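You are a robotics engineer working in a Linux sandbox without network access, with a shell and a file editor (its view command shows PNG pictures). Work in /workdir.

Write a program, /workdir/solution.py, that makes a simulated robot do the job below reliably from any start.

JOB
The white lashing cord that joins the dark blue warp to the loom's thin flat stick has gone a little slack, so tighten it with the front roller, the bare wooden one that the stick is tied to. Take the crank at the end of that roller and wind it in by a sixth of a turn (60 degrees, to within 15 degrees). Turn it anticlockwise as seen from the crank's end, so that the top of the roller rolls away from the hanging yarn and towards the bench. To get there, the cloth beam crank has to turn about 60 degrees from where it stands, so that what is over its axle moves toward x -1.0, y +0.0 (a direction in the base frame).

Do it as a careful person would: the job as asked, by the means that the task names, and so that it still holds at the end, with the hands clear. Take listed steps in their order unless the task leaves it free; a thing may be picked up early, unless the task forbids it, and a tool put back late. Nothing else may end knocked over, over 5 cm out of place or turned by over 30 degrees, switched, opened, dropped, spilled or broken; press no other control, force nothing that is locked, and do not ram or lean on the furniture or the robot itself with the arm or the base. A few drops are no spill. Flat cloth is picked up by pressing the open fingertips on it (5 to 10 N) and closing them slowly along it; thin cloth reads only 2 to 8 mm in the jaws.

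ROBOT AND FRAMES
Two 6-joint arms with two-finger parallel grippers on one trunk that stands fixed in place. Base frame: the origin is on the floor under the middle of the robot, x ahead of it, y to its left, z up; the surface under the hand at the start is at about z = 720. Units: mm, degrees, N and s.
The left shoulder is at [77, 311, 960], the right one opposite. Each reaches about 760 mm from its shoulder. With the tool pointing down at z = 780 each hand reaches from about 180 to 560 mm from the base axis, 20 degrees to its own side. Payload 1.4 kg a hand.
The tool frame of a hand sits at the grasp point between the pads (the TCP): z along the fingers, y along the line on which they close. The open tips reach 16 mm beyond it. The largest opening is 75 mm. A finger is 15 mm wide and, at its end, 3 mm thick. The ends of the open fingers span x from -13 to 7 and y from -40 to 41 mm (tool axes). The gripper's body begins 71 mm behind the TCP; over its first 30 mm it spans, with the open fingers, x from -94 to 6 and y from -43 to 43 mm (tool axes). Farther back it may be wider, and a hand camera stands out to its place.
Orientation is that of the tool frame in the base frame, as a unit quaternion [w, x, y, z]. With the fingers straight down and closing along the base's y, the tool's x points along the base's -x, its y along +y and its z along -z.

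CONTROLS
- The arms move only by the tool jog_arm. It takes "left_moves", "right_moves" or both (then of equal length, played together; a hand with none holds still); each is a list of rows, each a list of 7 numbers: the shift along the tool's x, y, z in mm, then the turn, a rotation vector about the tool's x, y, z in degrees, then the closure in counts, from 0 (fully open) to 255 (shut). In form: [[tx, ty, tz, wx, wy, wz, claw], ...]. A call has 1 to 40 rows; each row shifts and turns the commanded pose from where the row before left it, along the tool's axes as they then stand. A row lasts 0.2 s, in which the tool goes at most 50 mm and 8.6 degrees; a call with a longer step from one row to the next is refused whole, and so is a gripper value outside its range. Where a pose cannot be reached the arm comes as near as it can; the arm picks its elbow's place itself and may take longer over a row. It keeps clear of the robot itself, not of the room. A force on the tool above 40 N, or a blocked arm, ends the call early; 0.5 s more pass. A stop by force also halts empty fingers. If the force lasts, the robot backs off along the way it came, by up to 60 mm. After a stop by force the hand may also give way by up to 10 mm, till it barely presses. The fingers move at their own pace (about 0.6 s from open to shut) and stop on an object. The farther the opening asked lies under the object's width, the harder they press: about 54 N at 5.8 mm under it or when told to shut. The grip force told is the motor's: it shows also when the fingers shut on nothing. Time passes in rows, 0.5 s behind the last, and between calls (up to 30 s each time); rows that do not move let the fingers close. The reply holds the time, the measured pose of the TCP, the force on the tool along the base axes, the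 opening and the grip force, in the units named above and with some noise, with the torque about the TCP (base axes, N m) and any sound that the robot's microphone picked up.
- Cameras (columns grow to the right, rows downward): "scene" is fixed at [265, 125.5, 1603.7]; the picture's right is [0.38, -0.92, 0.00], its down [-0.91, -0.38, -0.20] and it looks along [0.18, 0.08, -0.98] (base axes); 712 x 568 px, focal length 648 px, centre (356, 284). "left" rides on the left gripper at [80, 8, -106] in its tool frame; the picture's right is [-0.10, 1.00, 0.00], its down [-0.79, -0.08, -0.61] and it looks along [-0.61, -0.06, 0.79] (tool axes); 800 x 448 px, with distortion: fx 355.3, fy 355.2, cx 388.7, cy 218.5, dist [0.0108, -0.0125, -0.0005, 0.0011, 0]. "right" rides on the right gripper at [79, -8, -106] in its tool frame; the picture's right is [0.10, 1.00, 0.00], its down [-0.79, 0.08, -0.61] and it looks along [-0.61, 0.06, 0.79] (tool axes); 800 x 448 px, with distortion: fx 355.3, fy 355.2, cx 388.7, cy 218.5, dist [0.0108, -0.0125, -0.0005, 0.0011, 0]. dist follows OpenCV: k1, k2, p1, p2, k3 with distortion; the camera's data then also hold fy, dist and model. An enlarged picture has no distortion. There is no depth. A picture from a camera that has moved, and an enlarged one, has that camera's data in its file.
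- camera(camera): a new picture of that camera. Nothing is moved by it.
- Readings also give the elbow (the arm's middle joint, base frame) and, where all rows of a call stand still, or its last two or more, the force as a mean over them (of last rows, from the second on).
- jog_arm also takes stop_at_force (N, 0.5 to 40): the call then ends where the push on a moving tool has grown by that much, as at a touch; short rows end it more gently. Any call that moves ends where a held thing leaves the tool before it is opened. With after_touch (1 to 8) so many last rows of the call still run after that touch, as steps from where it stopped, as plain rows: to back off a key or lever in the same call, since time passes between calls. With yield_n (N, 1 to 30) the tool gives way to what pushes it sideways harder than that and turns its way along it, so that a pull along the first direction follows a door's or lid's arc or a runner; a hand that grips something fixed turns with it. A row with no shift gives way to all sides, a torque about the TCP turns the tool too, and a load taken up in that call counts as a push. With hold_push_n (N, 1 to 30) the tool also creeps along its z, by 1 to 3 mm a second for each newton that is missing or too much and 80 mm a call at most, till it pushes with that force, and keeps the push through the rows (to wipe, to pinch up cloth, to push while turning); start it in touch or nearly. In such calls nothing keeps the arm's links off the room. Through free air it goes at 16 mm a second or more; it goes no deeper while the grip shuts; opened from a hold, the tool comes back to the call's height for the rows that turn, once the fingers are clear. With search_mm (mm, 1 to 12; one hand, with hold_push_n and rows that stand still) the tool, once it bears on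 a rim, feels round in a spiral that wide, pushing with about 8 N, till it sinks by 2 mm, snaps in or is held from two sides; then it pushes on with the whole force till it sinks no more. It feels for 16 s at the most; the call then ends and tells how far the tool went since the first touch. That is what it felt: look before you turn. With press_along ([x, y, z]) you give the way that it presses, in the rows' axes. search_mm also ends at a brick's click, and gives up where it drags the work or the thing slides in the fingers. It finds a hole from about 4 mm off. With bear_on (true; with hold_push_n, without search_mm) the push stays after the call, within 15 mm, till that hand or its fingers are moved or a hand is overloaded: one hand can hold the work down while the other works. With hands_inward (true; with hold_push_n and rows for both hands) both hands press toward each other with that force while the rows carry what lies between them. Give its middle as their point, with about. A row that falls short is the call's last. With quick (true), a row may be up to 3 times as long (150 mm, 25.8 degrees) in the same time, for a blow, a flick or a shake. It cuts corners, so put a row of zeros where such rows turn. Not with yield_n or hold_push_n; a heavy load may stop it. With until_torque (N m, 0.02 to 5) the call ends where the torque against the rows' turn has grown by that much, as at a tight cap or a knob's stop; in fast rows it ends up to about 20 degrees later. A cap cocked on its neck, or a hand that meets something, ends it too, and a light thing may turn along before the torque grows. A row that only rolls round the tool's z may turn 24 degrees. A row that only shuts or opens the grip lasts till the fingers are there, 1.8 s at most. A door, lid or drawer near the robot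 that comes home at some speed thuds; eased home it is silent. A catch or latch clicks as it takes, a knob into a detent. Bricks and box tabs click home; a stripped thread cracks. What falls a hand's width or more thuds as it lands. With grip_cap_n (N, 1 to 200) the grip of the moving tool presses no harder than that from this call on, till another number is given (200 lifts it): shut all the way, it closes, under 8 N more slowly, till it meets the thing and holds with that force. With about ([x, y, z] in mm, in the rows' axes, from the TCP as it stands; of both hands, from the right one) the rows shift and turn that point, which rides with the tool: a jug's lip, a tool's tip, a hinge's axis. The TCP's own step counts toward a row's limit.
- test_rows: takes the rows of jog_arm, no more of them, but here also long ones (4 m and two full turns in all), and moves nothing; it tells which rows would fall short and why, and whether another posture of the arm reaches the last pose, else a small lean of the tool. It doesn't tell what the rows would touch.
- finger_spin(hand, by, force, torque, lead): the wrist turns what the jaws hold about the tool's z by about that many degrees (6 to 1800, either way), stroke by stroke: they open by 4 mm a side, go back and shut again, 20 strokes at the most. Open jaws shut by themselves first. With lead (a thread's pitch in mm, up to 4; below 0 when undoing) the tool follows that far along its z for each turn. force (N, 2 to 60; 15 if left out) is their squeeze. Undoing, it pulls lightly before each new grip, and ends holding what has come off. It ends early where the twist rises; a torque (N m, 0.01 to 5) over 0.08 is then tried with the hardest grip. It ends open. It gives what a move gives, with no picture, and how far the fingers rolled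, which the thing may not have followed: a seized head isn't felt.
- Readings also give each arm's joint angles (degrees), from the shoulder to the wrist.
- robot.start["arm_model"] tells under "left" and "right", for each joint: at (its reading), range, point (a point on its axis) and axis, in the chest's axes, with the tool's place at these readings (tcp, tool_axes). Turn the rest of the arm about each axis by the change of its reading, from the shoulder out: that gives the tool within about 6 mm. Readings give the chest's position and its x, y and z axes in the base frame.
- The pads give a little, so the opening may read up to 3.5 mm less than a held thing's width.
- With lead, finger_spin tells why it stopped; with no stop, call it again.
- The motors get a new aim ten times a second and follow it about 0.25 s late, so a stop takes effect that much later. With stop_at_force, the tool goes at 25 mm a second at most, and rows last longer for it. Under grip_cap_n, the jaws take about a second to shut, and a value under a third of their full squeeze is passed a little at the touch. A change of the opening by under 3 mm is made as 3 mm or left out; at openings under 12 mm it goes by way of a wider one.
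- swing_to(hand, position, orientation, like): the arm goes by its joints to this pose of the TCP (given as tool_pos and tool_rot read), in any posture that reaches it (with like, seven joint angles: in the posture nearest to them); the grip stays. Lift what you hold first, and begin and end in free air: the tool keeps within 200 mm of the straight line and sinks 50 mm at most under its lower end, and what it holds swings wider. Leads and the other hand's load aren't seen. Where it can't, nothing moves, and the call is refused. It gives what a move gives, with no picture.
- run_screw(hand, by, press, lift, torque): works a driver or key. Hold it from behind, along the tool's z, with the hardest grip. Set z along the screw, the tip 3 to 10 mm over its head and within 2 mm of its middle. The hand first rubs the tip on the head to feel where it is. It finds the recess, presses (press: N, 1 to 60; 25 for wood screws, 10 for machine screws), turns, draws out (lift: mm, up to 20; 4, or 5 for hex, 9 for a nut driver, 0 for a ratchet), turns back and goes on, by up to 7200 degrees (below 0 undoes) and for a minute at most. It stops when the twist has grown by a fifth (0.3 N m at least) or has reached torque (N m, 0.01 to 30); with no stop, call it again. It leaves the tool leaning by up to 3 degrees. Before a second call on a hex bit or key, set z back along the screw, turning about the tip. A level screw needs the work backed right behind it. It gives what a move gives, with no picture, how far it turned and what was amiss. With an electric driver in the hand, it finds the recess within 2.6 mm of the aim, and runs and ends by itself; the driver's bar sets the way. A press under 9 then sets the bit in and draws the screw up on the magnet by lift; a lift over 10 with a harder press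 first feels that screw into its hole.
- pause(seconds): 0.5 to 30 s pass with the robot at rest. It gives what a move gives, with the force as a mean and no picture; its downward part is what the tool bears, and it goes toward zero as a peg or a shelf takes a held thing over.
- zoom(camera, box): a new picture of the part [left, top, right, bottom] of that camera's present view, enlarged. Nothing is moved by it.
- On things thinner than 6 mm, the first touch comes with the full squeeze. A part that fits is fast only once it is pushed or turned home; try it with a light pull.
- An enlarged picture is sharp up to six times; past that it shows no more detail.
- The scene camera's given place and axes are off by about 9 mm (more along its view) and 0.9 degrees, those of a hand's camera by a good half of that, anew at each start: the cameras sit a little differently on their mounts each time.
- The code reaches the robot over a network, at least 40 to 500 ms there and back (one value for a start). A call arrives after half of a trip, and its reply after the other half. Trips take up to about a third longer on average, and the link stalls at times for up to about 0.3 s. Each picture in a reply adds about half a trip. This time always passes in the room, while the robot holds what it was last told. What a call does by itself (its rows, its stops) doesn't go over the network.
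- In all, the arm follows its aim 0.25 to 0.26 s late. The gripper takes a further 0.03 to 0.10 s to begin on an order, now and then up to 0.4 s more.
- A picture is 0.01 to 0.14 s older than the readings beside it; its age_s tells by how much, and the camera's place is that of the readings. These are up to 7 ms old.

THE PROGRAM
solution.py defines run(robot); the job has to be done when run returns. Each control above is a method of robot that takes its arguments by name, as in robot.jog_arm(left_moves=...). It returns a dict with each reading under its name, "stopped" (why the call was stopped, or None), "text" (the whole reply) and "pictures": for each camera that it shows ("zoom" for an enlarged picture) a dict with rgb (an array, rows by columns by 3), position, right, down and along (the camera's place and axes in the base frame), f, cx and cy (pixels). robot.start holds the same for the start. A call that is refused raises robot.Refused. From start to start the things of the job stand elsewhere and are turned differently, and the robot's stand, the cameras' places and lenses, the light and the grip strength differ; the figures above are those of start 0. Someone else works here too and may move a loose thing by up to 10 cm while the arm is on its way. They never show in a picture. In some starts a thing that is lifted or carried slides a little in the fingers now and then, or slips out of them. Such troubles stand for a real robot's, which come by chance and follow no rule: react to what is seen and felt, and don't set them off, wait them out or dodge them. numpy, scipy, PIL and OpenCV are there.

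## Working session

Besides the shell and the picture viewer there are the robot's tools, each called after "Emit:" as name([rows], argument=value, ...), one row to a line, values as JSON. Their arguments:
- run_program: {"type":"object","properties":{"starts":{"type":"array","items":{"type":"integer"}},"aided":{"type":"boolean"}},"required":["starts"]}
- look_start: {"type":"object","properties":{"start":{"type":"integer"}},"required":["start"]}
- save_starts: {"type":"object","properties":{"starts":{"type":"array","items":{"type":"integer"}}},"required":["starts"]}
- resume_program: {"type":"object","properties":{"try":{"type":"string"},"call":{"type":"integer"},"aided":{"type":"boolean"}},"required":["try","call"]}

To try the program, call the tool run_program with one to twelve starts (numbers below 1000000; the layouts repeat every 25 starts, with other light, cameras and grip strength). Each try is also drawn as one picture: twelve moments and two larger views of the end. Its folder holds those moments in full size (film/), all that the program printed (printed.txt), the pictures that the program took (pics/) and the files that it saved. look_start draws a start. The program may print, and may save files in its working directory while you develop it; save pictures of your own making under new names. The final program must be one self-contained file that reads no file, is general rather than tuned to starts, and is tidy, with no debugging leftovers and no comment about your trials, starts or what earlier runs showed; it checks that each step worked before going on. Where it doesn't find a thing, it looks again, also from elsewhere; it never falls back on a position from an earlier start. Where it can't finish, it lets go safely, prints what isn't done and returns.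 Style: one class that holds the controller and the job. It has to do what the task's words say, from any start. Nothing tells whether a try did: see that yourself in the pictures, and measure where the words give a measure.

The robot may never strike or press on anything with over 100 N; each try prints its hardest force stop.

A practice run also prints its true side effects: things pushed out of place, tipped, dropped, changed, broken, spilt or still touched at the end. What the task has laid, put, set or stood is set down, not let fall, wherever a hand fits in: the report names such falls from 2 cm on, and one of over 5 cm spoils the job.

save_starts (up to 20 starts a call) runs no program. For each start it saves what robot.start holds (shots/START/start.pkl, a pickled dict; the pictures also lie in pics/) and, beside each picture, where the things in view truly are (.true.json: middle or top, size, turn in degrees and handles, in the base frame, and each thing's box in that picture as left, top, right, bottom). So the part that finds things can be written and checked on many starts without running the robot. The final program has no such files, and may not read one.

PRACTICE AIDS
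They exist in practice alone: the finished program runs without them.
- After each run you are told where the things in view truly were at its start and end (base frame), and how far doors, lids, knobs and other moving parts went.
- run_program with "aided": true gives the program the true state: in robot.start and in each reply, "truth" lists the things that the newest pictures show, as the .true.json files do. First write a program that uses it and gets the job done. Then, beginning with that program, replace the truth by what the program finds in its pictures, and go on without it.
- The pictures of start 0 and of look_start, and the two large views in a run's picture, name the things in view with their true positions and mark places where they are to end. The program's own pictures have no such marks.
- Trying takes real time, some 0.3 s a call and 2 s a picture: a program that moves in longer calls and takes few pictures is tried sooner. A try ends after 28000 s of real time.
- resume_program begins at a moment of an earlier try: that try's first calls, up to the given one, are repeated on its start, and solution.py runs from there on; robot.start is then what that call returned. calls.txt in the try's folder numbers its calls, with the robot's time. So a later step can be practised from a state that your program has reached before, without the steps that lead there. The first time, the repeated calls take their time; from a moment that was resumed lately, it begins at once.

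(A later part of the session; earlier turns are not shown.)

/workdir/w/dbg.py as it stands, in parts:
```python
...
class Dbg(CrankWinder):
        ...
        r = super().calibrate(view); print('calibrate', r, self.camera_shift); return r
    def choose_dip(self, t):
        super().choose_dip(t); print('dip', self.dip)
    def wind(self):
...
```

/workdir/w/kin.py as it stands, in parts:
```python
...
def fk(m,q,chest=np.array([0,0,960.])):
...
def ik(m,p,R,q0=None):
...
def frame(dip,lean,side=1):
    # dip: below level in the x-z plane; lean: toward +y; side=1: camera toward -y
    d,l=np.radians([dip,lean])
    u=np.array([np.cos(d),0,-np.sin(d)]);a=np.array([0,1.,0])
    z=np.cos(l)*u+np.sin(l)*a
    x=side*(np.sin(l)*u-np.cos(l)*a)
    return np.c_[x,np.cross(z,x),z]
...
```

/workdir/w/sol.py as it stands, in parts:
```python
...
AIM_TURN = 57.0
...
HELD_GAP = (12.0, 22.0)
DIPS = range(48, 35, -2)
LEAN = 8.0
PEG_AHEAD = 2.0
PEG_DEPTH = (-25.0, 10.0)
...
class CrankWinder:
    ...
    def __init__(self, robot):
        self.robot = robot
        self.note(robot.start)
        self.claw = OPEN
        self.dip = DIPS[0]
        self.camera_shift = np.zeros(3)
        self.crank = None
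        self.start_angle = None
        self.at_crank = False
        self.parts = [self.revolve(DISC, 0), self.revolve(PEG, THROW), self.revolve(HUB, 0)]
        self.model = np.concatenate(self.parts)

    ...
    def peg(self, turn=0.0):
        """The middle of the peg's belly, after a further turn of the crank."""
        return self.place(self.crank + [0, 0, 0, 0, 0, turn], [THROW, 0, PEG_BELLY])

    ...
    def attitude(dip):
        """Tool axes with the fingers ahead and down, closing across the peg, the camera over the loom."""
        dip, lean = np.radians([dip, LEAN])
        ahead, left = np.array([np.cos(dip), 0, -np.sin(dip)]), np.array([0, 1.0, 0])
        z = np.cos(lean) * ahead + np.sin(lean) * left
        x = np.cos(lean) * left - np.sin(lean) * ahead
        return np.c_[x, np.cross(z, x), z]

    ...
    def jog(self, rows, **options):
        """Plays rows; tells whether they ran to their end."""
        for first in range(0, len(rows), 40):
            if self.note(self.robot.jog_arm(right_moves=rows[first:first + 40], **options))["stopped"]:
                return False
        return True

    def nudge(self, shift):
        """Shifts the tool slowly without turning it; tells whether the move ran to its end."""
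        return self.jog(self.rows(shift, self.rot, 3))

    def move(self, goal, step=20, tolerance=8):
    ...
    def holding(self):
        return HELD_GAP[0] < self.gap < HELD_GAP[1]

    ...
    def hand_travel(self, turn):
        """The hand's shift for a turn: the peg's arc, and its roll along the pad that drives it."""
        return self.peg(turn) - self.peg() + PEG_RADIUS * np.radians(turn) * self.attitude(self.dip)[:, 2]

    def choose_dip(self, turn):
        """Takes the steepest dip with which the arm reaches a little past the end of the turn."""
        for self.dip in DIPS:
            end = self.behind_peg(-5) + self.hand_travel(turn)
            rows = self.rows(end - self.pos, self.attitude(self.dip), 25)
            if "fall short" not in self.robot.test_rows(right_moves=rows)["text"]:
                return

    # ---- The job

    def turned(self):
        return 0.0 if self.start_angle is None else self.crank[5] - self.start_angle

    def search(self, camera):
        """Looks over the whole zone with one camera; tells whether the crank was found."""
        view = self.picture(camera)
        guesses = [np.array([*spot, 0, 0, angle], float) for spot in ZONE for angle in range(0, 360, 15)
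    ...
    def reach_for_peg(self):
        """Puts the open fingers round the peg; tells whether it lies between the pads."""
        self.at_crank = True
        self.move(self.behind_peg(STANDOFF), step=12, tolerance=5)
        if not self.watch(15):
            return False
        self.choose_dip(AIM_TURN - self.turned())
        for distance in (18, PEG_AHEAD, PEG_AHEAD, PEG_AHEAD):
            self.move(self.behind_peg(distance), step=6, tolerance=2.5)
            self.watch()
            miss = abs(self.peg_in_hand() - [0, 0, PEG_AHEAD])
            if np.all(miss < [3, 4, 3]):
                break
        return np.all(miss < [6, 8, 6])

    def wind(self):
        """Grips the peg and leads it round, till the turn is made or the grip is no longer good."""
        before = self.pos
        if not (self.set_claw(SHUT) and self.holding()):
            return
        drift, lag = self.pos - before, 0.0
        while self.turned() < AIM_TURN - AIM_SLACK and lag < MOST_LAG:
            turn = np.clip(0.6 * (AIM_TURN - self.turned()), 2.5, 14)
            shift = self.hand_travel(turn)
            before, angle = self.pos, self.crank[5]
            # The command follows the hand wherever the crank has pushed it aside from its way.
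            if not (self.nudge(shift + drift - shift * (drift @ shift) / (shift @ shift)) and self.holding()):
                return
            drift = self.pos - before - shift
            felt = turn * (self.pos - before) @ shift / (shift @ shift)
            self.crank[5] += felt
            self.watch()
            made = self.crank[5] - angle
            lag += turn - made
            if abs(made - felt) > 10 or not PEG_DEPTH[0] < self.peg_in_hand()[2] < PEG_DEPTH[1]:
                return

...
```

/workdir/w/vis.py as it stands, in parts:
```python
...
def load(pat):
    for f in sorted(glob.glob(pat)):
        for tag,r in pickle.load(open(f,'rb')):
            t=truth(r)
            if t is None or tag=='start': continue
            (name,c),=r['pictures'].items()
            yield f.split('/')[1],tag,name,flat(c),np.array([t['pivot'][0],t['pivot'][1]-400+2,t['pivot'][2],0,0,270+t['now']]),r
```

View /workdir/shots/6/pics/000_scene.png

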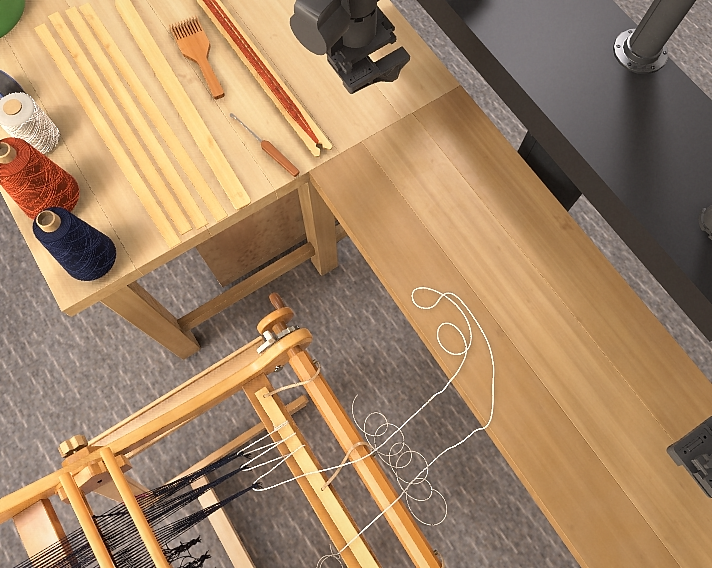

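View /workdir/runs/010_start39/film/06_36s.png

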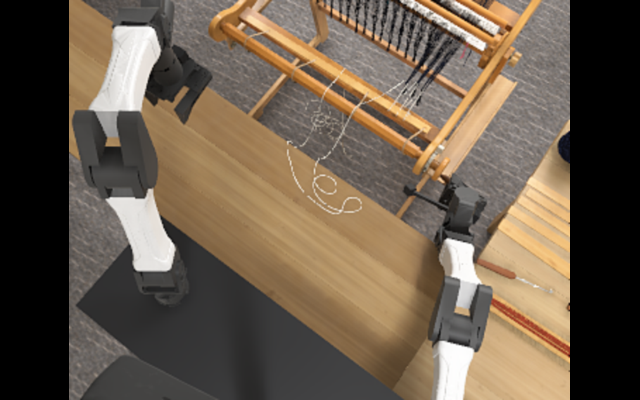

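```bash
cd /workdir && cat > w/t11.py <<'E'
import sys;sys.path.insert(0,'w')
from kin import *
s=pickle.load(open('shots/6/start.pkl','rb'));c=s['pictures']['scene']
for u,v in ((310,172),(440,361),(584,567)):
    d=np.array(c['along'])+(u-c['cx'])/c['f']*np.array(c['right'])+(v-c['cy'])/c['f']*np.array(c['down'])
    p=np.array(c['position']);print((p+d*(720-p[2])/d[2]).round())
m=s['arm_model']['right']
np.set_printoptions(precision=0,suppress=True,linewidth=200)
for name,p in (('grip',[667,-28,655]),('end',[696,-28,635])):
  for dip in (28,32,36,40,44,48):
    q,e=ik(m,np.array(p,float),frame(dip,8,-1),[25,80,0,40,0,90,100])
    _,R,pts=fk(m,q)
    print(name,dip,'e%.0f'%e,q,[x for x in pts[3:]])
E
python3 w/t11.py
```

```text
[ 501. -179.  720.]
[509. 225. 720.]
[514. 582. 720.]
grip 28 e0 [ 24.  90.   0.  64. -36. 103. 101.] [array([ 320., -186.,  959.]), array([ 467., -121.,  765.]), array([544., -87., 764.]), array([558., -90., 713.])]
grip 32 e0 [ 23.  89.   0.  63. -29. 102. 102.] [array([ 320., -187.,  966.]), array([ 475., -120.,  779.]), array([552., -86., 772.]), array([562., -90., 720.])]
grip 36 e0 [ 23.  88.   0.  61. -23. 101. 104.] [array([ 321., -188.,  971.]), array([ 484., -118.,  792.]), array([560., -86., 780.]), array([567., -90., 728.])]
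grip 40 e0 [ 23.  87.   0.  59. -16. 100. 105.] [array([ 321., -190.,  974.]), array([ 493., -117.,  805.]), array([569., -85., 787.]), array([572., -90., 734.])]
grip 44 e0 [ 23.  87.   0.  55.  -8.  98. 106.] [array([ 322., -191.,  974.]), array([ 504., -115.,  817.]), array([578., -84., 793.]), array([578., -90., 741.])]
grip 48 e0 [ 22.  88.   0.  51.  -0.  97. 106.] [array([ 323., -192.,  971.]), array([ 515., -114.,  828.]), array([588., -84., 799.]), array([584., -90., 747.])]
end 28 e0 [ 22. 102.   0.  42. -25. 102. 101.] [array([ 317., -193.,  907.]), array([ 496., -120.,  745.]), array([573., -88., 744.]), array([587., -90., 693.])]
end 32 e0 [ 22. 100.   0.  41. -19. 101. 102.] [array([ 319., -194.,  913.]), array([ 504., -118.,  758.]), array([581., -87., 752.]), array([591., -90., 700.])]
end 36 e0 [ 22. 100.   0.  38. -12. 100. 103.] [array([ 320., -195.,  915.]), array([ 512., -117.,  772.]), array([589., -86., 760.]), array([596., -90., 708.])]
end 40 e0 [ 22. 101.   0.  34.  -4.  99. 104.] [array([ 320., -196.,  912.]), array([ 522., -116.,  784.]), array([598., -85., 767.]), array([601., -90., 714.])]
end 44 e0 [ 21. 104.   0.  24.   6.  98. 105.] [array([ 317., -199.,  898.]), array([ 532., -114.,  796.]), array([607., -85., 774.]), array([607., -90., 721.])]
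end 48 e4 [ 21. 107.   0.  14.  16.  96. 106.] [array([ 314., -202.,  882.]), array([ 538., -114.,  807.]), array([612., -86., 779.]), array([609., -91., 727.])]
```

```bash
cd /workdir && python3 - <<'E'
s=open('w/sol.py').read()
s=s.replace('''DIPS = range(48, 35, -2)
''','''FIRST_DIP, LEAST_DIP = 45, 33
REACH_MARGIN = np.array([8.0, 0, 0])
''')
s=s.replace("PEG_AHEAD = 2.0","PEG_AHEAD = 4.0")
s=s.replace("self.dip = DIPS[0]","self.dip = FIRST_DIP")
s=s.replace('''    def nudge(self, shift):
        """Shifts the tool slowly without turning it; tells whether the move ran to its end."""
        return self.jog(self.rows(shift, self.rot, 3))
''','''    def nudge(self, shift, pitch=0.0):
        """Shifts the tool slowly while its dip grows by `pitch`; tells whether the move ran to its end."""
        return self.jog(self.rows(shift, Rotation.from_rotvec([0, pitch, 0], degrees=True).as_matrix() @ self.rot, 3))
''')
a=s.index("    def choose_dip(self, turn):");b=s.index("    # ---- The job")
s=s[:a]+'''    def ease_dip(self, place):
        """Lowers the dip till the arm has reach to spare for the next stretch of the turn from `place`."""
        dip = self.dip
        end = place + self.hand_travel(min(AIM_TURN - self.turned(), 28)) + REACH_MARGIN
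        while self.dip > LEAST_DIP:
            rows = self.rows(end - self.pos, self.attitude(self.dip), 25)
            if "fall short" not in self.robot.test_rows(right_moves=rows)["text"]:
                break
            self.dip -= 2
        return self.dip - dip

'''+s[b:]
s=s.replace("        self.choose_dip(AIM_TURN - self.turned())\n","        self.ease_dip(self.peg())\n")
s=s.replace('''            if not (self.nudge(shift + drift - shift * (drift @ shift) / (shift @ shift)) and self.holding()):
''','''            aside = drift - shift * (drift @ shift) / (shift @ shift)
            if not (self.nudge(shift + aside, self.ease_dip(self.pos)) and self.holding()):
''')
open('w/sol.py','w').write(s)
d=open('w/dbg.py').read()
d=d.replace('''    def choose_dip(self, t):
        super().choose_dip(t); print('dip', self.dip)''','''    def ease_dip(self, t):
        r = super().ease_dip(t)
        if r: print('dip', self.dip)
        return r''')
open('w/dbg.py','w').write(d)
E
cat w/sol.py w/dbg.py > solution.py; python3 -c "import solution"; grep -n "ease_dip" solution.py
```

```text
347:    def ease_dip(self, place):
414:        self.ease_dip(self.peg())
435:            if not (self.nudge(shift + aside, self.ease_dip(self.pos)) and self.holding()):
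539:    def ease_dip(self, t):
540:        r = super().ease_dip(t)
```

Emit:
run_program(starts=[31,6,39,14,16,56,64,66], aided=true)

```text
start 31: the program ran to its end; ended at 46 s after 46 calls; force stops 0; side effects: none; picture: runs/011_start31/film.png
truly, at the start (base frame, mm): cloth beam crank middle [690.0, 372.0, 665.0], turned to -60.0 degrees (shut 0.0, open 360.0); threading hook middle [540.0, -272.0, 724.0], turned -78.0 degrees; long wound shuttle middle [465.0, -471.0, 727.0], turned -89.0 degrees; weaving comb middle [546.0, -498.0, 725.0], turned -97.0 degrees; pick-up stick middle [622.0, -457.0, 722.0], turned -92.0 degrees; warp stick middle [678.0, -461.0, 721.0], turned -90.0 degrees; warp stick middle [709.0, -467.0, 721.0], turned -90.0 degrees; apron tie middle [710.0, 477.0, 669.0]
truly, at the end (base frame, mm): cloth beam crank middle [690.0, 372.0, 665.0], turned to -4.7 degrees (shut 0.0, open 360.0); cloth beam pawl middle [721.0, 41.0, 694.0], turned to 6.1 degrees (shut 0.0, open 100.0); apron tie middle [712.0, 115.0, 666.0]; threading hook middle [540.0, -272.0, 724.0], turned -78.0 degrees; apron tie middle [711.0, 283.0, 666.0]; knot tail middle [850.0, 171.0, 628.0]; knot tail middle [858.0, 193.0, 629.0]; lashing cord middle [669.0, 278.0, 589.0]; cone of yarn middle [895.0, -231.0, 805.0], turned 70.0 degrees; knot tail middle [858.0, 223.0, 612.0]; pick-up stick middle [622.0, -457.0, 722.0], turned -92.0 degrees; apron tie middle [710.0, 470.0, 666.0]
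truly, parts that move: cloth beam crank turns from 0 (shut) to 360 (open) degrees: -60 at the start, -60.1 to -4.7 on the way, -4.7 at the end; cloth beam pawl turns from 0 (shut) to 100 (open) degrees: 1.7 at the start, 0.5 to 6.2 on the way, 6.1 at the end
The front roller is wound in by 55 degrees. fails 0 grips 1

start 6: the program ran to its end; ended at 64 s after 51 calls; force stops 0; side effects: none; picture: runs/011_start6/film.png
truly, at the start (base frame, mm): cloth beam crank middle [690.0, 372.0, 665.0], turned to -60.0 degrees (shut 0.0, open 360.0); threading hook middle [540.0, -272.0, 724.0], turned -78.0 degrees; long wound shuttle middle [465.0, -471.0, 727.0], turned -89.0 degrees; weaving comb middle [546.0, -498.0, 725.0], turned -97.0 degrees; pick-up stick middle [622.0, -457.0, 722.0], turned -92.0 degrees
truly, at the end (base frame, mm): cloth beam crank middle [690.0, 372.0, 665.0], turned to -3.7 degrees (shut 0.0, open 360.0); cloth beam pawl middle [721.0, 41.0, 694.0], turned to 6.4 degrees (shut 0.0, open 100.0); apron tie middle [712.0, 115.0, 666.0]; threading hook middle [540.0, -272.0, 724.0], turned -78.0 degrees; apron tie middle [711.0, 282.0, 666.0]; knot tail middle [849.0, 171.0, 628.0]; knot tail middle [858.0, 193.0, 629.0]; lashing cord middle [669.0, 278.0, 590.0]; cone of yarn middle [895.0, -231.0, 805.0], turned 70.0 degrees; knot tail middle [858.0, 223.0, 613.0]; pick-up stick middle [622.0, -457.0, 722.0], turned -92.0 degrees
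truly, parts that move: cloth beam crank turns from 0 (shut) to 360 (open) degrees: -60 at the start, -60 to -3.7 on the way, -3.7 at the end; cloth beam pawl turns from 0 (shut) to 100 (open) degrees: 1.7 at the start, 0.6 to 6.4 on the way, 6.4 at the end
The front roller is wound in by 56 degrees. fails 0 grips 1

start 39: the program ran to its end; ended at 55 s after 41 calls; force stops 0; side effects: none; picture: runs/011_start39/film.png
truly, at the start (base frame, mm): cloth beam crank middle [690.0, 372.0, 665.0], turned to -60.0 degrees (shut 0.0, open 360.0); threading hook middle [540.0, -268.0, 724.0], turned -78.0 degrees; long wound shuttle middle [465.0, -467.0, 727.0], turned -89.0 degrees
truly, at the end (base frame, mm): cloth beam crank middle [690.0, 372.0, 665.0], turned to -3.3 degrees (shut 0.0, open 360.0); cloth beam pawl middle [721.0, 41.0, 694.0], turned to 6.5 degrees (shut 0.0, open 100.0); apron tie middle [712.0, 115.0, 666.0]; threading hook middle [540.0, -268.0, 724.0], turned -78.0 degrees; apron tie middle [711.0, 283.0, 666.0]; knot tail middle [850.0, 171.0, 628.0]; lashing cord middle [669.0, 278.0, 590.0]; knot tail middle [858.0, 193.0, 630.0]; cone of yarn middle [895.0, -227.0, 805.0], turned 70.0 degrees; knot tail middle [858.0, 224.0, 613.0]; pick-up stick middle [622.0, -453.0, 722.0], turned -92.0 degrees
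truly, parts that move: cloth beam crank turns from 0 (shut) to 360 (open) degrees: -60 at the start, -60.2 to -3.3 on the way, -3.3 at the end; cloth beam pawl turns from 0 (shut) to 100 (open) degrees: 1.7 at the start, 0.1 to 6.8 on the way, 6.5 at the end
The front roller is wound in by 57 degrees. fails 0 grips 1

start 14: the program ran to its end; ended at 38 s after 40 calls; force stops 0; side effects: none; picture: runs/011_start14/film.png
truly, at the start (base frame, mm): cloth beam crank middle [690.0, 372.0, 665.0], turned to -60.0 degrees (shut 0.0, open 360.0); threading hook middle [540.0, -268.0, 724.0], turned -78.0 degrees; long wound shuttle middle [465.0, -467.0, 727.0], turned -89.0 degrees; weaving comb middle [546.0, -494.0, 725.0], turned -97.0 degrees; pick-up stick middle [622.0, -453.0, 722.0], turned -92.0 degrees
truly, at the end (base frame, mm): cloth beam crank middle [690.0, 372.0, 665.0], turned to -3.0 degrees (shut 0.0, open 360.0); cloth beam pawl middle [721.0, 41.0, 694.0], turned to 6.6 degrees (shut 0.0, open 100.0); apron tie middle [712.0, 115.0, 666.0]; threading hook middle [540.0, -268.0, 724.0], turned -78.0 degrees; apron tie middle [711.0, 283.0, 666.0]; knot tail middle [849.0, 171.0, 629.0]; lashing cord middle [669.0, 279.0, 590.0]; knot tail middle [858.0, 193.0, 630.0]; cone of yarn middle [895.0, -227.0, 805.0], turned 70.0 degrees; knot tail middle [858.0, 224.0, 613.0]; pick-up stick middle [622.0, -453.0, 722.0], turned -92.0 degrees
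truly, parts that move: cloth beam crank turns from 0 (shut) to 360 (open) degrees: -60 at the start, -60 to -3 on the way, -3 at the end; cloth beam pawl turns from 0 (shut) to 100 (open) degrees: 1.7 at the start, 1 to 6.9 on the way, 6.6 at the end
The front roller is wound in by 57 degrees. fails 0 grips 1

start 16: the program ran to its end; ended at 53 s after 43 calls; force stops 0; side effects: none; picture: runs/011_start16/film.png
truly, at the start (base frame, mm): cloth beam crank middle [690.0, 372.0, 665.0], turned to -60.0 degrees (shut 0.0, open 360.0); threading hook middle [540.0, -296.0, 724.0], turned -78.0 degrees; long wound shuttle middle [465.0, -495.0, 727.0], turned -89.0 degrees; apron tie middle [710.0, 477.0, 669.0]; pick-up stick middle [622.0, -481.0, 722.0], turned -92.0 degrees; weaving comb middle [546.0, -522.0, 725.0], turned -97.0 degrees
truly, at the end (base frame, mm): cloth beam crank middle [690.0, 372.0, 665.0], turned to -1.4 degrees (shut 0.0, open 360.0); cloth beam pawl middle [721.0, 41.0, 694.0], turned to 7.0 degrees (shut 0.0, open 100.0); apron tie middle [712.0, 115.0, 666.0]; apron tie middle [710.0, 282.0, 666.0]; knot tail middle [849.0, 170.0, 630.0]; knot tail middle [857.0, 192.0, 631.0]; cone of yarn middle [895.0, -255.0, 805.0], turned 70.0 degrees; knot tail middle [856.0, 225.0, 615.0]; apron tie middle [709.0, 470.0, 666.0]; marker thread middle [1013.0, 143.0, 678.0]
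truly, parts that move: cloth beam crank turns from 0 (shut) to 360 (open) degrees: -60 at the start, -60 to -1.3 on the way, -1.4 at the end; cloth beam pawl turns from 0 (shut) to 100 (open) degrees: 1.7 at the start, -0 to 7 on the way, 7 at the end
The front roller is wound in by 58 degrees. fails 0 grips 1

start 56: the program ran to its end; ended at 49 s after 48 calls; force stops 0; side effects: none; picture: runs/011_start56/film.png
truly, at the start (base frame, mm): cloth beam crank middle [690.0, 372.0, 665.0], turned to -60.0 degrees (shut 0.0, open 360.0); threading hook middle [540.0, -272.0, 724.0], turned -78.0 degrees; long wound shuttle middle [465.0, -471.0, 727.0], turned -89.0 degrees; weaving comb middle [546.0, -498.0, 725.0], turned -97.0 degrees; pick-up stick middle [622.0, -457.0, 722.0], turned -92.0 degrees
truly, at the end (base frame, mm): cloth beam crank middle [690.0, 372.0, 665.0], turned to 1.5 degrees (shut 0.0, open 360.0); cloth beam pawl middle [719.0, 41.0, 692.0], turned to -0.0 degrees (shut 0.0, open 100.0); apron tie middle [711.0, 115.0, 666.0]; apron tie middle [710.0, 282.0, 666.0]; knot tail middle [848.0, 169.0, 631.0]; knot tail middle [856.0, 192.0, 633.0]; cone of yarn middle [895.0, -231.0, 805.0], turned 70.0 degrees; knot tail middle [856.0, 228.0, 617.0]; marker thread middle [1013.0, 143.0, 678.0]; pick-up stick middle [622.0, -457.0, 722.0], turned -92.0 degrees
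truly, parts that move: cloth beam crank turns from 0 (shut) to 360 (open) degrees: -60 at the start, -60 to 1.6 on the way, 1.5 at the end; cloth beam pawl turns from 0 (shut) to 100 (open) degrees: 1.7 at the start, -0 to 6.1 on the way, -0 at the end
The front roller is wound in by 60 degrees. fails 0 grips 1

start 64: the program ran to its end; ended at 41 s after 39 calls; force stops 0; side effects: none; picture: runs/011_start64/film.png
truly, at the start (base frame, mm): cloth beam crank middle [690.0, 372.0, 665.0], turned to -60.0 degrees (shut 0.0, open 360.0); threading hook middle [540.0, -268.0, 724.0], turned -78.0 degrees; long wound shuttle middle [465.0, -467.0, 727.0], turned -89.0 degrees; apron tie middle [710.0, 477.0, 669.0]; weaving comb middle [546.0, -494.0, 725.0], turned -97.0 degrees
truly, at the end (base frame, mm): cloth beam crank middle [690.0, 372.0, 665.0], turned to -3.3 degrees (shut 0.0, open 360.0); cloth beam pawl middle [721.0, 41.0, 694.0], turned to 6.5 degrees (shut 0.0, open 100.0); apron tie middle [712.0, 115.0, 666.0]; threading hook middle [540.0, -268.0, 724.0], turned -78.0 degrees; apron tie middle [711.0, 283.0, 666.0]; knot tail middle [851.0, 171.0, 626.0]; lashing cord middle [669.0, 278.0, 589.0]; knot tail middle [859.0, 193.0, 628.0]; cone of yarn middle [895.0, -227.0, 805.0], turned 70.0 degrees; knot tail middle [859.0, 222.0, 612.0]; apron tie middle [709.0, 470.0, 666.0]; pick-up stick middle [622.0, -453.0, 722.0], turned -92.0 degrees
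truly, parts that move: cloth beam crank turns from 0 (shut) to 360 (open) degrees: -60 at the start, -60.1 to -3.3 on the way, -3.3 at the end; cloth beam pawl turns from 0 (shut) to 100 (open) degrees: 1.7 at the start, -0 to 6.5 on the way, 6.5 at the end
The front roller is wound in by 56 degrees. fails 0 grips 1

start 66: the program ran to its end; ended at 40 s after 40 calls; force stops 0; side effects: none; picture: runs/011_start66/film.png
truly, at the start (base frame, mm): cloth beam crank middle [690.0, 372.0, 665.0], turned to -60.0 degrees (shut 0.0, open 360.0); threading hook middle [540.0, -296.0, 724.0], turned -78.0 degrees
truly, at the end (base frame, mm): cloth beam crank middle [690.0, 372.0, 665.0], turned to -6.6 degrees (shut 0.0, open 360.0); cloth beam pawl middle [721.0, 41.0, 693.0], turned to 5.5 degrees (shut 0.0, open 100.0); apron tie middle [712.0, 115.0, 666.0]; threading hook middle [540.0, -296.0, 724.0], turned -78.0 degrees; apron tie middle [711.0, 283.0, 666.0]; knot tail middle [851.0, 171.0, 626.0]; lashing cord middle [669.0, 278.0, 589.0]; knot tail middle [859.0, 192.0, 628.0]; cone of yarn middle [895.0, -255.0, 805.0], turned 70.0 degrees; knot tail middle [859.0, 223.0, 611.0]; marker thread middle [1013.0, 143.0, 678.0]
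truly, parts that move: cloth beam crank turns from 0 (shut) to 360 (open) degrees: -60 at the start, -60 to -6.6 on the way, -6.6 at the end; cloth beam pawl turns from 0 (shut) to 100 (open) degrees: 1.7 at the start, -0 to 6 on the way, 5.5 at the end
The front roller is wound in by 57 degrees. fails 0 grips 1
```

```bash
cd /workdir && for s in 31 66; do echo == $s; cut -c1-230 runs/011_start$s/trace.txt; done
```

```text
== 31
calibrate True [-1.7 -0.1  2.1]
FIT ok [703.3  16.8 658.8   0.4   0.9 209.5] [100. 100.] d [  4.1  -1.1 -13.2   0.4   0.9  -0.5] n 6 err [13.3 14.8 -6.2  0.4  0.9 -0.5] rel [-281.1  211.7  260.5] cpu 0.5
  jog 17 t 6.2 sum [  2.4 209.2 211.7 -40.1 -29.   81.6] pos [600.1   3.3 791.4] dip 45.2 el 85.6 F [-7.5, -5.5, 3.4] gap 75.0 rel [-40.1 -43.1 156.9] now -60.0  
FIT ok [695.1  16.1 681.2   3.   -0.9 214.1] [93. 97.] d [-8.2 -0.6 22.4  2.6 -1.7  4.5] n 6 err [ 5.1 14.1 16.2  3.  -0.9  4.1] rel [-36.7 -35.2 137.7] cpu 0.3
  jog 9 t 9.2 sum [-36.4 -35.6  92.7  -0.2  -0.2   0.1] pos [645.8 -17.6 699.3] dip 44.4 el 69.0 F [-5.7, -2.1, 3.2] gap 75.0 rel [-1.6 -3.4 44. ] now -60.0  
FIT ok [690.2   8.6 682.7   2.7  -0.6 215.1] [100.  98.] d [-4.9 -7.5  1.6 -0.2  0.3  1.1] n 6 err [ 0.2  6.6 17.7  2.7 -0.6  5.1] rel [-8.7 -5.6 39. ] cpu 0.2
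  jog 4 t 11.2 sum [-8.9 -5.3 21.   0.6  0.5 -0.2] pos [659.3 -21.7 682.6] dip 44.6 el 61.7 F [-6.9, -2.4, 3.4] gap 75.0 rel [-2.1 -3.  18.3] now -60.0  
  jog 1 t 12.0 sum [-2.  -2.9  0.3  0.4 -0.4 -0.1] pos [659.  -21.8 681.3] dip 44.7 el 61.7 F [0.2, 0.8, 0.9] gap 75.0 rel [-1.9 -1.9 17.7] now -60.0  
FIT ok [689.6   7.6 681.7   2.7  -0.4 214.1] [100. 100.] d [-0.7 -1.  -1.  -0.   0.2 -1. ] n 6 err [-0.4  5.6 16.7  2.7 -0.4  4.1] rel [-2.9 -2.9 17.4] cpu 0.2
  jog 3 t 13.7 sum [-2.9 -2.8 13.4  0.3 -0.3 -0.1] pos [666.2 -24.5 668.8] dip 45.0 el 56.4 F [-8.6, -3.7, 5.1] gap 75.0 rel [1.8 0.9 4. ] now -60.0  
FIT ok [689.3   6.8 681.4   2.8  -0.4 213.7] [100. 100.] d [-0.3 -0.8 -0.3  0.1  0.  -0.4] n 6 err [-0.7  4.8 16.4  2.8 -0.4  3.7] rel [1.  0.5 3.8] cpu 0.2
WIND
  jog 3 t 19.2 sum [0 0 0 0 0 0] pos [666.8 -25.5 668.8] dip 45.0 el 56.1 F [-5.3, -2.7, 2.7] gap 18.8 rel [2.1 0.1 3.5] now -60.1  
  jog 3 t 20.6 sum [-1.6  0.   8.   0.   0.   0. ] pos [671.2 -25.7 665.9] dip 45.8 el 52.3 F [-11.7, -4.6, 8.0] gap 18.8 rel [ 3.  -0.9 -1.6] now -53.6  
FIT ok [690.8   6.6 682.    2.7  -0.4 220.5] [100.  98.] d [ 1.5 -0.2  0.5 -0.1 -0.  -1.9] n 6 err [ 0.8  4.6 17.   2.7 -0.4  4.1] rel [2.4 0.2 1.8] cpu 0.2
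  jog 3 t 22.9 sum [-1.2  1.9  8.   0.   0.   0. ] pos [679.2 -25.6 661.5] dip 45.5 el 46.3 F [-12.3, -5.2, 9.2] gap 18.4 rel [ 3.5 -2.4 -6.9] now -39.6  
FIT ok [692.7   6.8 683.5   2.7  -0.6 236.2] [100.  98.] d [ 1.8  0.2  1.5  0.  -0.1  0.4] n 6 err [ 2.7  4.8 18.5  2.7 -0.6  5.8] rel [ 3.   0.4 -0.2] cpu 0.2
  jog 3 t 24.9 sum [-1.1  3.9  7.3  0.   0.   0. ] pos [688.3 -25.9 659.5] dip 45.1 el 39.6 F [-15.6, -5.5, 8.4] gap 18.2 rel [ 4.4 -4.7 -7.9] now -27.4  
FIT ok [695.6   6.3 685.2   2.8  -0.5 248. ] [100. 100.] d [ 3.  -0.5  1.6  0.1  0.1 -3.5] n 6 err [ 5.6  4.3 20.2  2.8 -0.5  5.4] rel [ 3.2  0.1 -2.3] cpu 0.2
dip 41
  jog 3 t 27.5 sum [-1.3  5.4  6.1 -4.  -0.1 -0.5] pos [694.  -25.7 657.9] dip 42.3 el 38.8 F [2.4, 0.7, 0.7] gap 18.0 rel [ 3.7 -2.5 -7.6] now -15.7  
FIT ok [695.8   6.1 685.7   2.9  -0.6 259.3] [100. 100.] d [ 0.2 -0.2  0.5  0.1 -0.1  0.9] n 6 err [ 5.8  4.1 20.7  2.9 -0.6  4.9] rel [ 3.   0.  -3.6] cpu 0.2
  jog 2 t 29.1 sum [-0.4  2.6  3.   0.   0.   0. ] pos [699.5 -24.8 657.8] dip 41.4 el 34.6 F [0.8, 0.4, 1.3] gap 17.9 rel [ 2.7 -3.5 -7.9] now -7.7  
FIT ok [697.3   6.4 687.    2.9  -0.5 267.4] [99. 97.] d [ 1.5  0.3  1.3 -0.   0.  -1.4] n 6 err [ 7.3  4.4 22.   2.9 -0.5  5.1] rel [ 2.6  0.4 -4.8] cpu 0.2
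  jog 1 t 30.6 sum [0.7 1.8 0.6 0.  0.  0. ] pos [701.  -25.9 657.4] dip 41.4 el 33.1 F [-13.9, -5.9, 8.6] gap 17.9 rel [ 3.8 -0.2 -6.1] now -6.4  
FIT ok [698.1   6.4 687.1   2.8  -0.5 268.5] [99. 97.] d [ 0.8  0.   0.1 -0.   0.1 -1.6] n 6 err [ 8.1  4.4 22.1  2.8 -0.5  4.9] rel [ 3.7  0.7 -5.1] cpu 0.2
  jog 1 t 32.0 sum [-1.3  0.6  1.1  0.   0.   0. ] pos [703.4 -26.  658. ] dip 41.4 el 30.7 F [-8.5, -3.3, 5.9] gap 17.8 rel [ 4.  -1.3 -6.5] now -4.7  
FIT ok [699.3   6.1 688.    2.9  -0.5 270.1] [99. 97.] d [ 1.2 -0.4  0.9  0.1 -0.  -2.5] n 6 err [ 9.3  4.1 23.   2.9 -0.5  4.8] rel [ 3.5  0.5 -5.8] cpu 0.2
WOUND 56.34527175698355 -4.7
LETGO
  jog 3 t 34.1 sum [0 0 0 0 0 0] pos [702.7 -26.  656.6] dip 41.3 el 31.1 F [-0.4, 1.0, 0.4] gap 75.0 rel [ 3.6  2.  -6.1] now -4.7  
  jog 5 t 35.7 sum [ 2.6 13.8 -5.2  0.   0.   0. ] pos [702.2 -26.5 656.9] dip 42.1 el 30.3 F [0.8, 0.2, -0.9] gap 75.0 rel [ 4.   2.1 -5.6] now -4.7  
  jog 5 t 37.4 sum [  0.    2.1 -12.    0.    0.    0. ] pos [691.  -29.1 659. ] dip 43.1 el 41.6 F [13.7, 5.8, -8.3] gap 75.0 rel [5.2 8.1 4.3] now -4.7  
  jog 5 t 39.0 sum [  0.    8.1 -12.    0.    0.    0. ] pos [688.  -29.6 673.6] dip 43.2 el 47.1 F [11.9, 5.3, -5.7] gap 75.0 rel [ 4.3 -0.5 16.4] now -4.7  
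  jog 5 t 40.7 sum [ -0.   -0.5 -12.    0.    0.    0. ] pos [679.3 -31.4 680.1] dip 43.2 el 54.2 F [7.0, 3.3, -4.0] gap 75.0 rel [ 4.6  0.7 27.3] now -4.7  
  jog 5 t 42.3 sum [  0.    0.7 -12.    0.    0.    0. ] pos [671.1 -33.4 688.6] dip 43.3 el 60.1 F [0.1, -0.4, 0.5] gap 75.0 rel [ 5.1  0.2 39.3] now -4.7  
  jog 2 t 43.4 sum [-0.   0.2 -5.7  0.   0.   0. ] pos [667.7 -34.7 692.9] dip 43.3 el 62.7 F [6.3, 2.1, -4.6] gap 75.0 rel [ 5.6 -0.5 44.8] now -4.7  
  jog 7 t 45.5 sum [  44.6   40.8 -105.4   -2.3    0.4    0.8] pos [613.9  -5.5 799.6] dip 40.5 el 87.1 F [6.2, 2.5, -3.8] gap 75.0 rel [-38.9 -49.1 149.9] now -4.7  
FIT ok [696.6  15.8 682.    3.2  -0.6 268.8] [ 88. 100.] d [-2.7  9.7 -6.   0.3 -0.1 -1.3] n 6 err [ 6.6 13.8 17.   3.2 -0.6  3.5] rel [-29.3 -55.9 152.7] cpu 0.2
The front roller is wound in by 55 degrees.
== 66
calibrate True [2.8 0.7 0.5]
FIT ok [696.   13.7 669.5   0.4   1.2 194.3] [100.  98.] d [  0.2  -0.6  -0.8   0.4   1.2 -15.7] n 6 err [  6.   11.7   4.5   0.4   1.2 -15.7] rel [-367.3  112.3  296.4] cpu 0.5
  jog 18 t 6.0 sum [-112.2  171.1  256.4  -40.4  -29.3   81.5] pos [591.2   0.4 807.4] dip 45.3 el 88.9 F [-6.6, -4.8, 2.7] gap 75.0 rel [-39.9 -43.2 156. ] now -60.0  
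FIT ok [690.6   9.4 659.4   1.6   0.3 209.9] [94. 98.] d [ -5.3  -4.3 -10.2   1.2  -0.9  15.6] n 6 err [ 0.6  7.4 -5.6  1.6  0.3 -0.1] rel [-44.7 -57.5 165. ] cpu 0.2
  jog 12 t 9.3 sum [-44.7 -57.8 119.9  -0.3  -0.1   0.3] pos [639.  -24.8 677.8] dip 45.0 el 70.4 F [-7.5, -2.7, 4.5] gap 75.0 rel [-2.1 -0.2 44.1] now -60.0  
FIT ok [692.8   2.8 662.8   1.9   0.7 209.3] [ 98. 100.] d [ 2.2 -6.6  3.4  0.3  0.4 -0.6] n 6 err [ 2.8  0.8 -2.2  1.9  0.7 -0.7] rel [-8.6  3.9 42.3] cpu 0.2
  jog 5 t 11.2 sum [-8.7  3.9 24.3  0.   0.2 -0.2] pos [663.  -29.3 666.4] dip 44.0 el 59.8 F [-8.5, -3.2, 4.3] gap 75.0 rel [-0.9 -5.3 18. ] now -60.0  
  jog 1 t 12.1 sum [-0.9 -5.   0.   1.   0.  -0.3] pos [660.8 -29.8 664.2] dip 44.8 el 59.7 F [-2.2, -0.4, 1.8] gap 75.0 rel [-0.3 -1.9 18.2] now -60.0  
FIT ok [692.8   1.7 664.1   1.9   0.8 209.4] [100. 100.] d [-0.  -1.1  1.3  0.   0.1  0.1] n 6 err [ 2.8 -0.3 -0.9  1.9  0.8 -0.6] rel [-1.3 -1.1 17.2] cpu 0.2
  jog 3 t 13.5 sum [-1.4 -1.  13.2  0.2  0.2 -0.2] pos [668.6 -28.5 653.6] dip 44.9 el 53.4 F [-7.7, -1.6, 4.6] gap 75.0 rel [-0.9  1.   4.1] now -60.0  
FIT ok [692.7   1.4 663.7   3.    1.1 205.7] [ 96. 100.] d [-0.  -0.3 -0.4  1.1  0.3 -3.8] n 6 err [ 2.7 -0.6 -1.3  3.   1.1 -4.3] rel [-1.   0.9  3.4] cpu 0.2
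WIND
  jog 3 t 18.9 sum [0 0 0 0 0 0] pos [669.5 -29.  653.9] dip 45.0 el 52.9 F [-2.1, -0.4, 2.2] gap 18.8 rel [-0.4  0.   3. ] now -60.0  
  jog 3 t 20.2 sum [-1.1 -0.4  8.1  0.   0.   0. ] pos [672.7 -29.  649.6] dip 45.7 el 49.0 F [-11.1, -3.8, 6.9] gap 18.7 rel [ 0.3  0.8 -2.2] now -51.4  
FIT ok [692.9   0.4 664.2   1.8   0.6 218.7] [90. 98.] d [ 0.1 -1.   0.4 -1.2 -0.5  3.7] n 6 err [ 2.9 -1.6 -0.8  1.8  0.6  0.1] rel [-1.2  0.3  2.1] cpu 0.2
  jog 3 t 21.7 sum [-1.1  0.6  8.   0.   0.   0. ] pos [679.6 -29.2 643.4] dip 45.6 el 42.9 F [-10.1, -3.4, 7.0] gap 18.4 rel [ 0.3 -0.3 -7. ] now -35.1  
FIT ok [692.5   0.3 664.7   1.8   0.5 235.5] [100.  95.] d [-0.3 -0.1  0.5 -0.  -0.1  0.9] n 6 err [ 2.5 -1.7 -0.3  1.8  0.5  0.5] rel [-0.5  0.1 -0.8] cpu 0.2
dip 41
  jog 3 t 24.0 sum [-1.4  1.8  7.7 -4.  -0.1 -0.6] pos [685.7 -28.8 639.6] dip 42.2 el 41.7 F [-7.1, -2.9, 6.3] gap 18.3 rel [ 0.2 -1.1 -7.8] now -21.4  
FIT ok [692.8   0.4 664.6   1.8   0.6 248.4] [100.  97.] d [ 0.3  0.1 -0.1  0.   0.1  0.4] n 6 err [ 2.8 -1.6 -0.4  1.8  0.6 -0.2] rel [-0.5  0.3 -2.3] cpu 0.2
  jog 2 t 25.3 sum [-0.4  1.7  4.6  0.   0.   0. ] pos [691.2 -28.7 637.2] dip 41.7 el 37.1 F [-10.1, -3.2, 6.5] gap 18.1 rel [ 0.2 -1.5 -7.9] now -10.6  
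FIT ok [692.9   0.5 664.7   1.9   0.8 258.6] [100.  97.] d [ 0.1  0.1  0.1  0.1  0.1 -0.3] n 6 err [ 2.9 -1.5 -0.3  1.9  0.8 -0.8] rel [-0.1  0.5 -4. ] cpu 0.2
  jog 1 t 26.5 sum [-0.3  0.5  1.3  0.   0.   0. ] pos [693.2 -29.1 636.5] dip 41.6 el 34.8 F [-15.9, -6.0, 10.1] gap 18.1 rel [ 0.6 -0.3 -5.9] now -6.7  
FIT ok [692.5   0.2 664.3   1.8   0.7 262.7] [100.  97.] d [-0.4 -0.3 -0.3 -0.  -0.1  0.4] n 6 err [ 2.5 -1.8 -0.7  1.8  0.7 -0.6] rel [ 0.1  0.1 -4.6] cpu 0.2
WOUND 57.05829333848024 -6.7
LETGO
  jog 3 t 29.2 sum [0 0 0 0 0 0] pos [693.2 -27.7 637.6] dip 41.6 el 34.8 F [-0.1, 0.8, 0.1] gap 74.9 rel [-1.3 -0.8 -4.1] now -6.6  
  jog 5 t 30.7 sum [ 2.7 13.8 -5.2  0.   0.   0. ] pos [693.  -29.4 637. ] dip 42.0 el 34.6 F [0.5, 1.3, -1.6] gap 74.9 rel [ 0.4 -0.2 -4.1] now -6.6  
  jog 5 t 32.3 sum [ -0.   -0.2 -12.    0.    0.    0. ] pos [682.4 -33.1 637.3] dip 43.2 el 43.7 F [8.1, 2.7, -5.5] gap 74.9 rel [2.8 6.8 4.3] now -6.6  
  jog 5 t 33.9 sum [  0.    6.8 -12.    0.    0.    0. ] pos [678.3 -35.2 649.9] dip 43.2 el 50.1 F [4.7, 1.7, -3.5] gap 74.9 rel [ 3.4  0.4 16.1] now -6.6  
  jog 5 t 35.5 sum [ -0.    0.4 -12.    0.    0.    0. ] pos [670.1 -37.5 658.7] dip 43.2 el 57.0 F [5.6, 2.7, -4.4] gap 74.9 rel [ 4.  -0.4 28.3] now -6.6  
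  jog 5 t 37.0 sum [ -0.   -0.4 -12.    0.    0.    0. ] pos [661.6 -40.1 667.7] dip 43.2 el 63.2 F [10.0, 4.1, -7.7] gap 74.9 rel [ 4.8 -1.1 40.9] now -6.6  
  jog 2 t 38.0 sum [-0.  -1.1 -4.1  0.   0.   0. ] pos [657.4 -40.2 668.9] dip 43.3 el 65.4 F [5.4, 1.9, -3.6] gap 74.9 rel [ 4.3  1.  44.8] now -6.6  
  jog 7 t 40.0 sum [  44.3   42.4 -105.3   -2.3   -0.1    0.9] pos [605.8  -9.1 777.9] dip 40.0 el 90.5 F [5.9, 2.1, -3.4] gap 74.9 rel [-42.2 -51.8 148.8] now -6.6  
FIT ok [691.9   8.8 660.9   1.9   0.4 263.1] [93. 98.] d [-0.6  8.5 -3.4  0.1 -0.3  0.3] n 6 err [ 1.9  6.8 -4.1  1.9  0.4 -0.3] rel [-34.  -55.  151.8] cpu 0.1
The front roller is wound in by 57 degrees.
```

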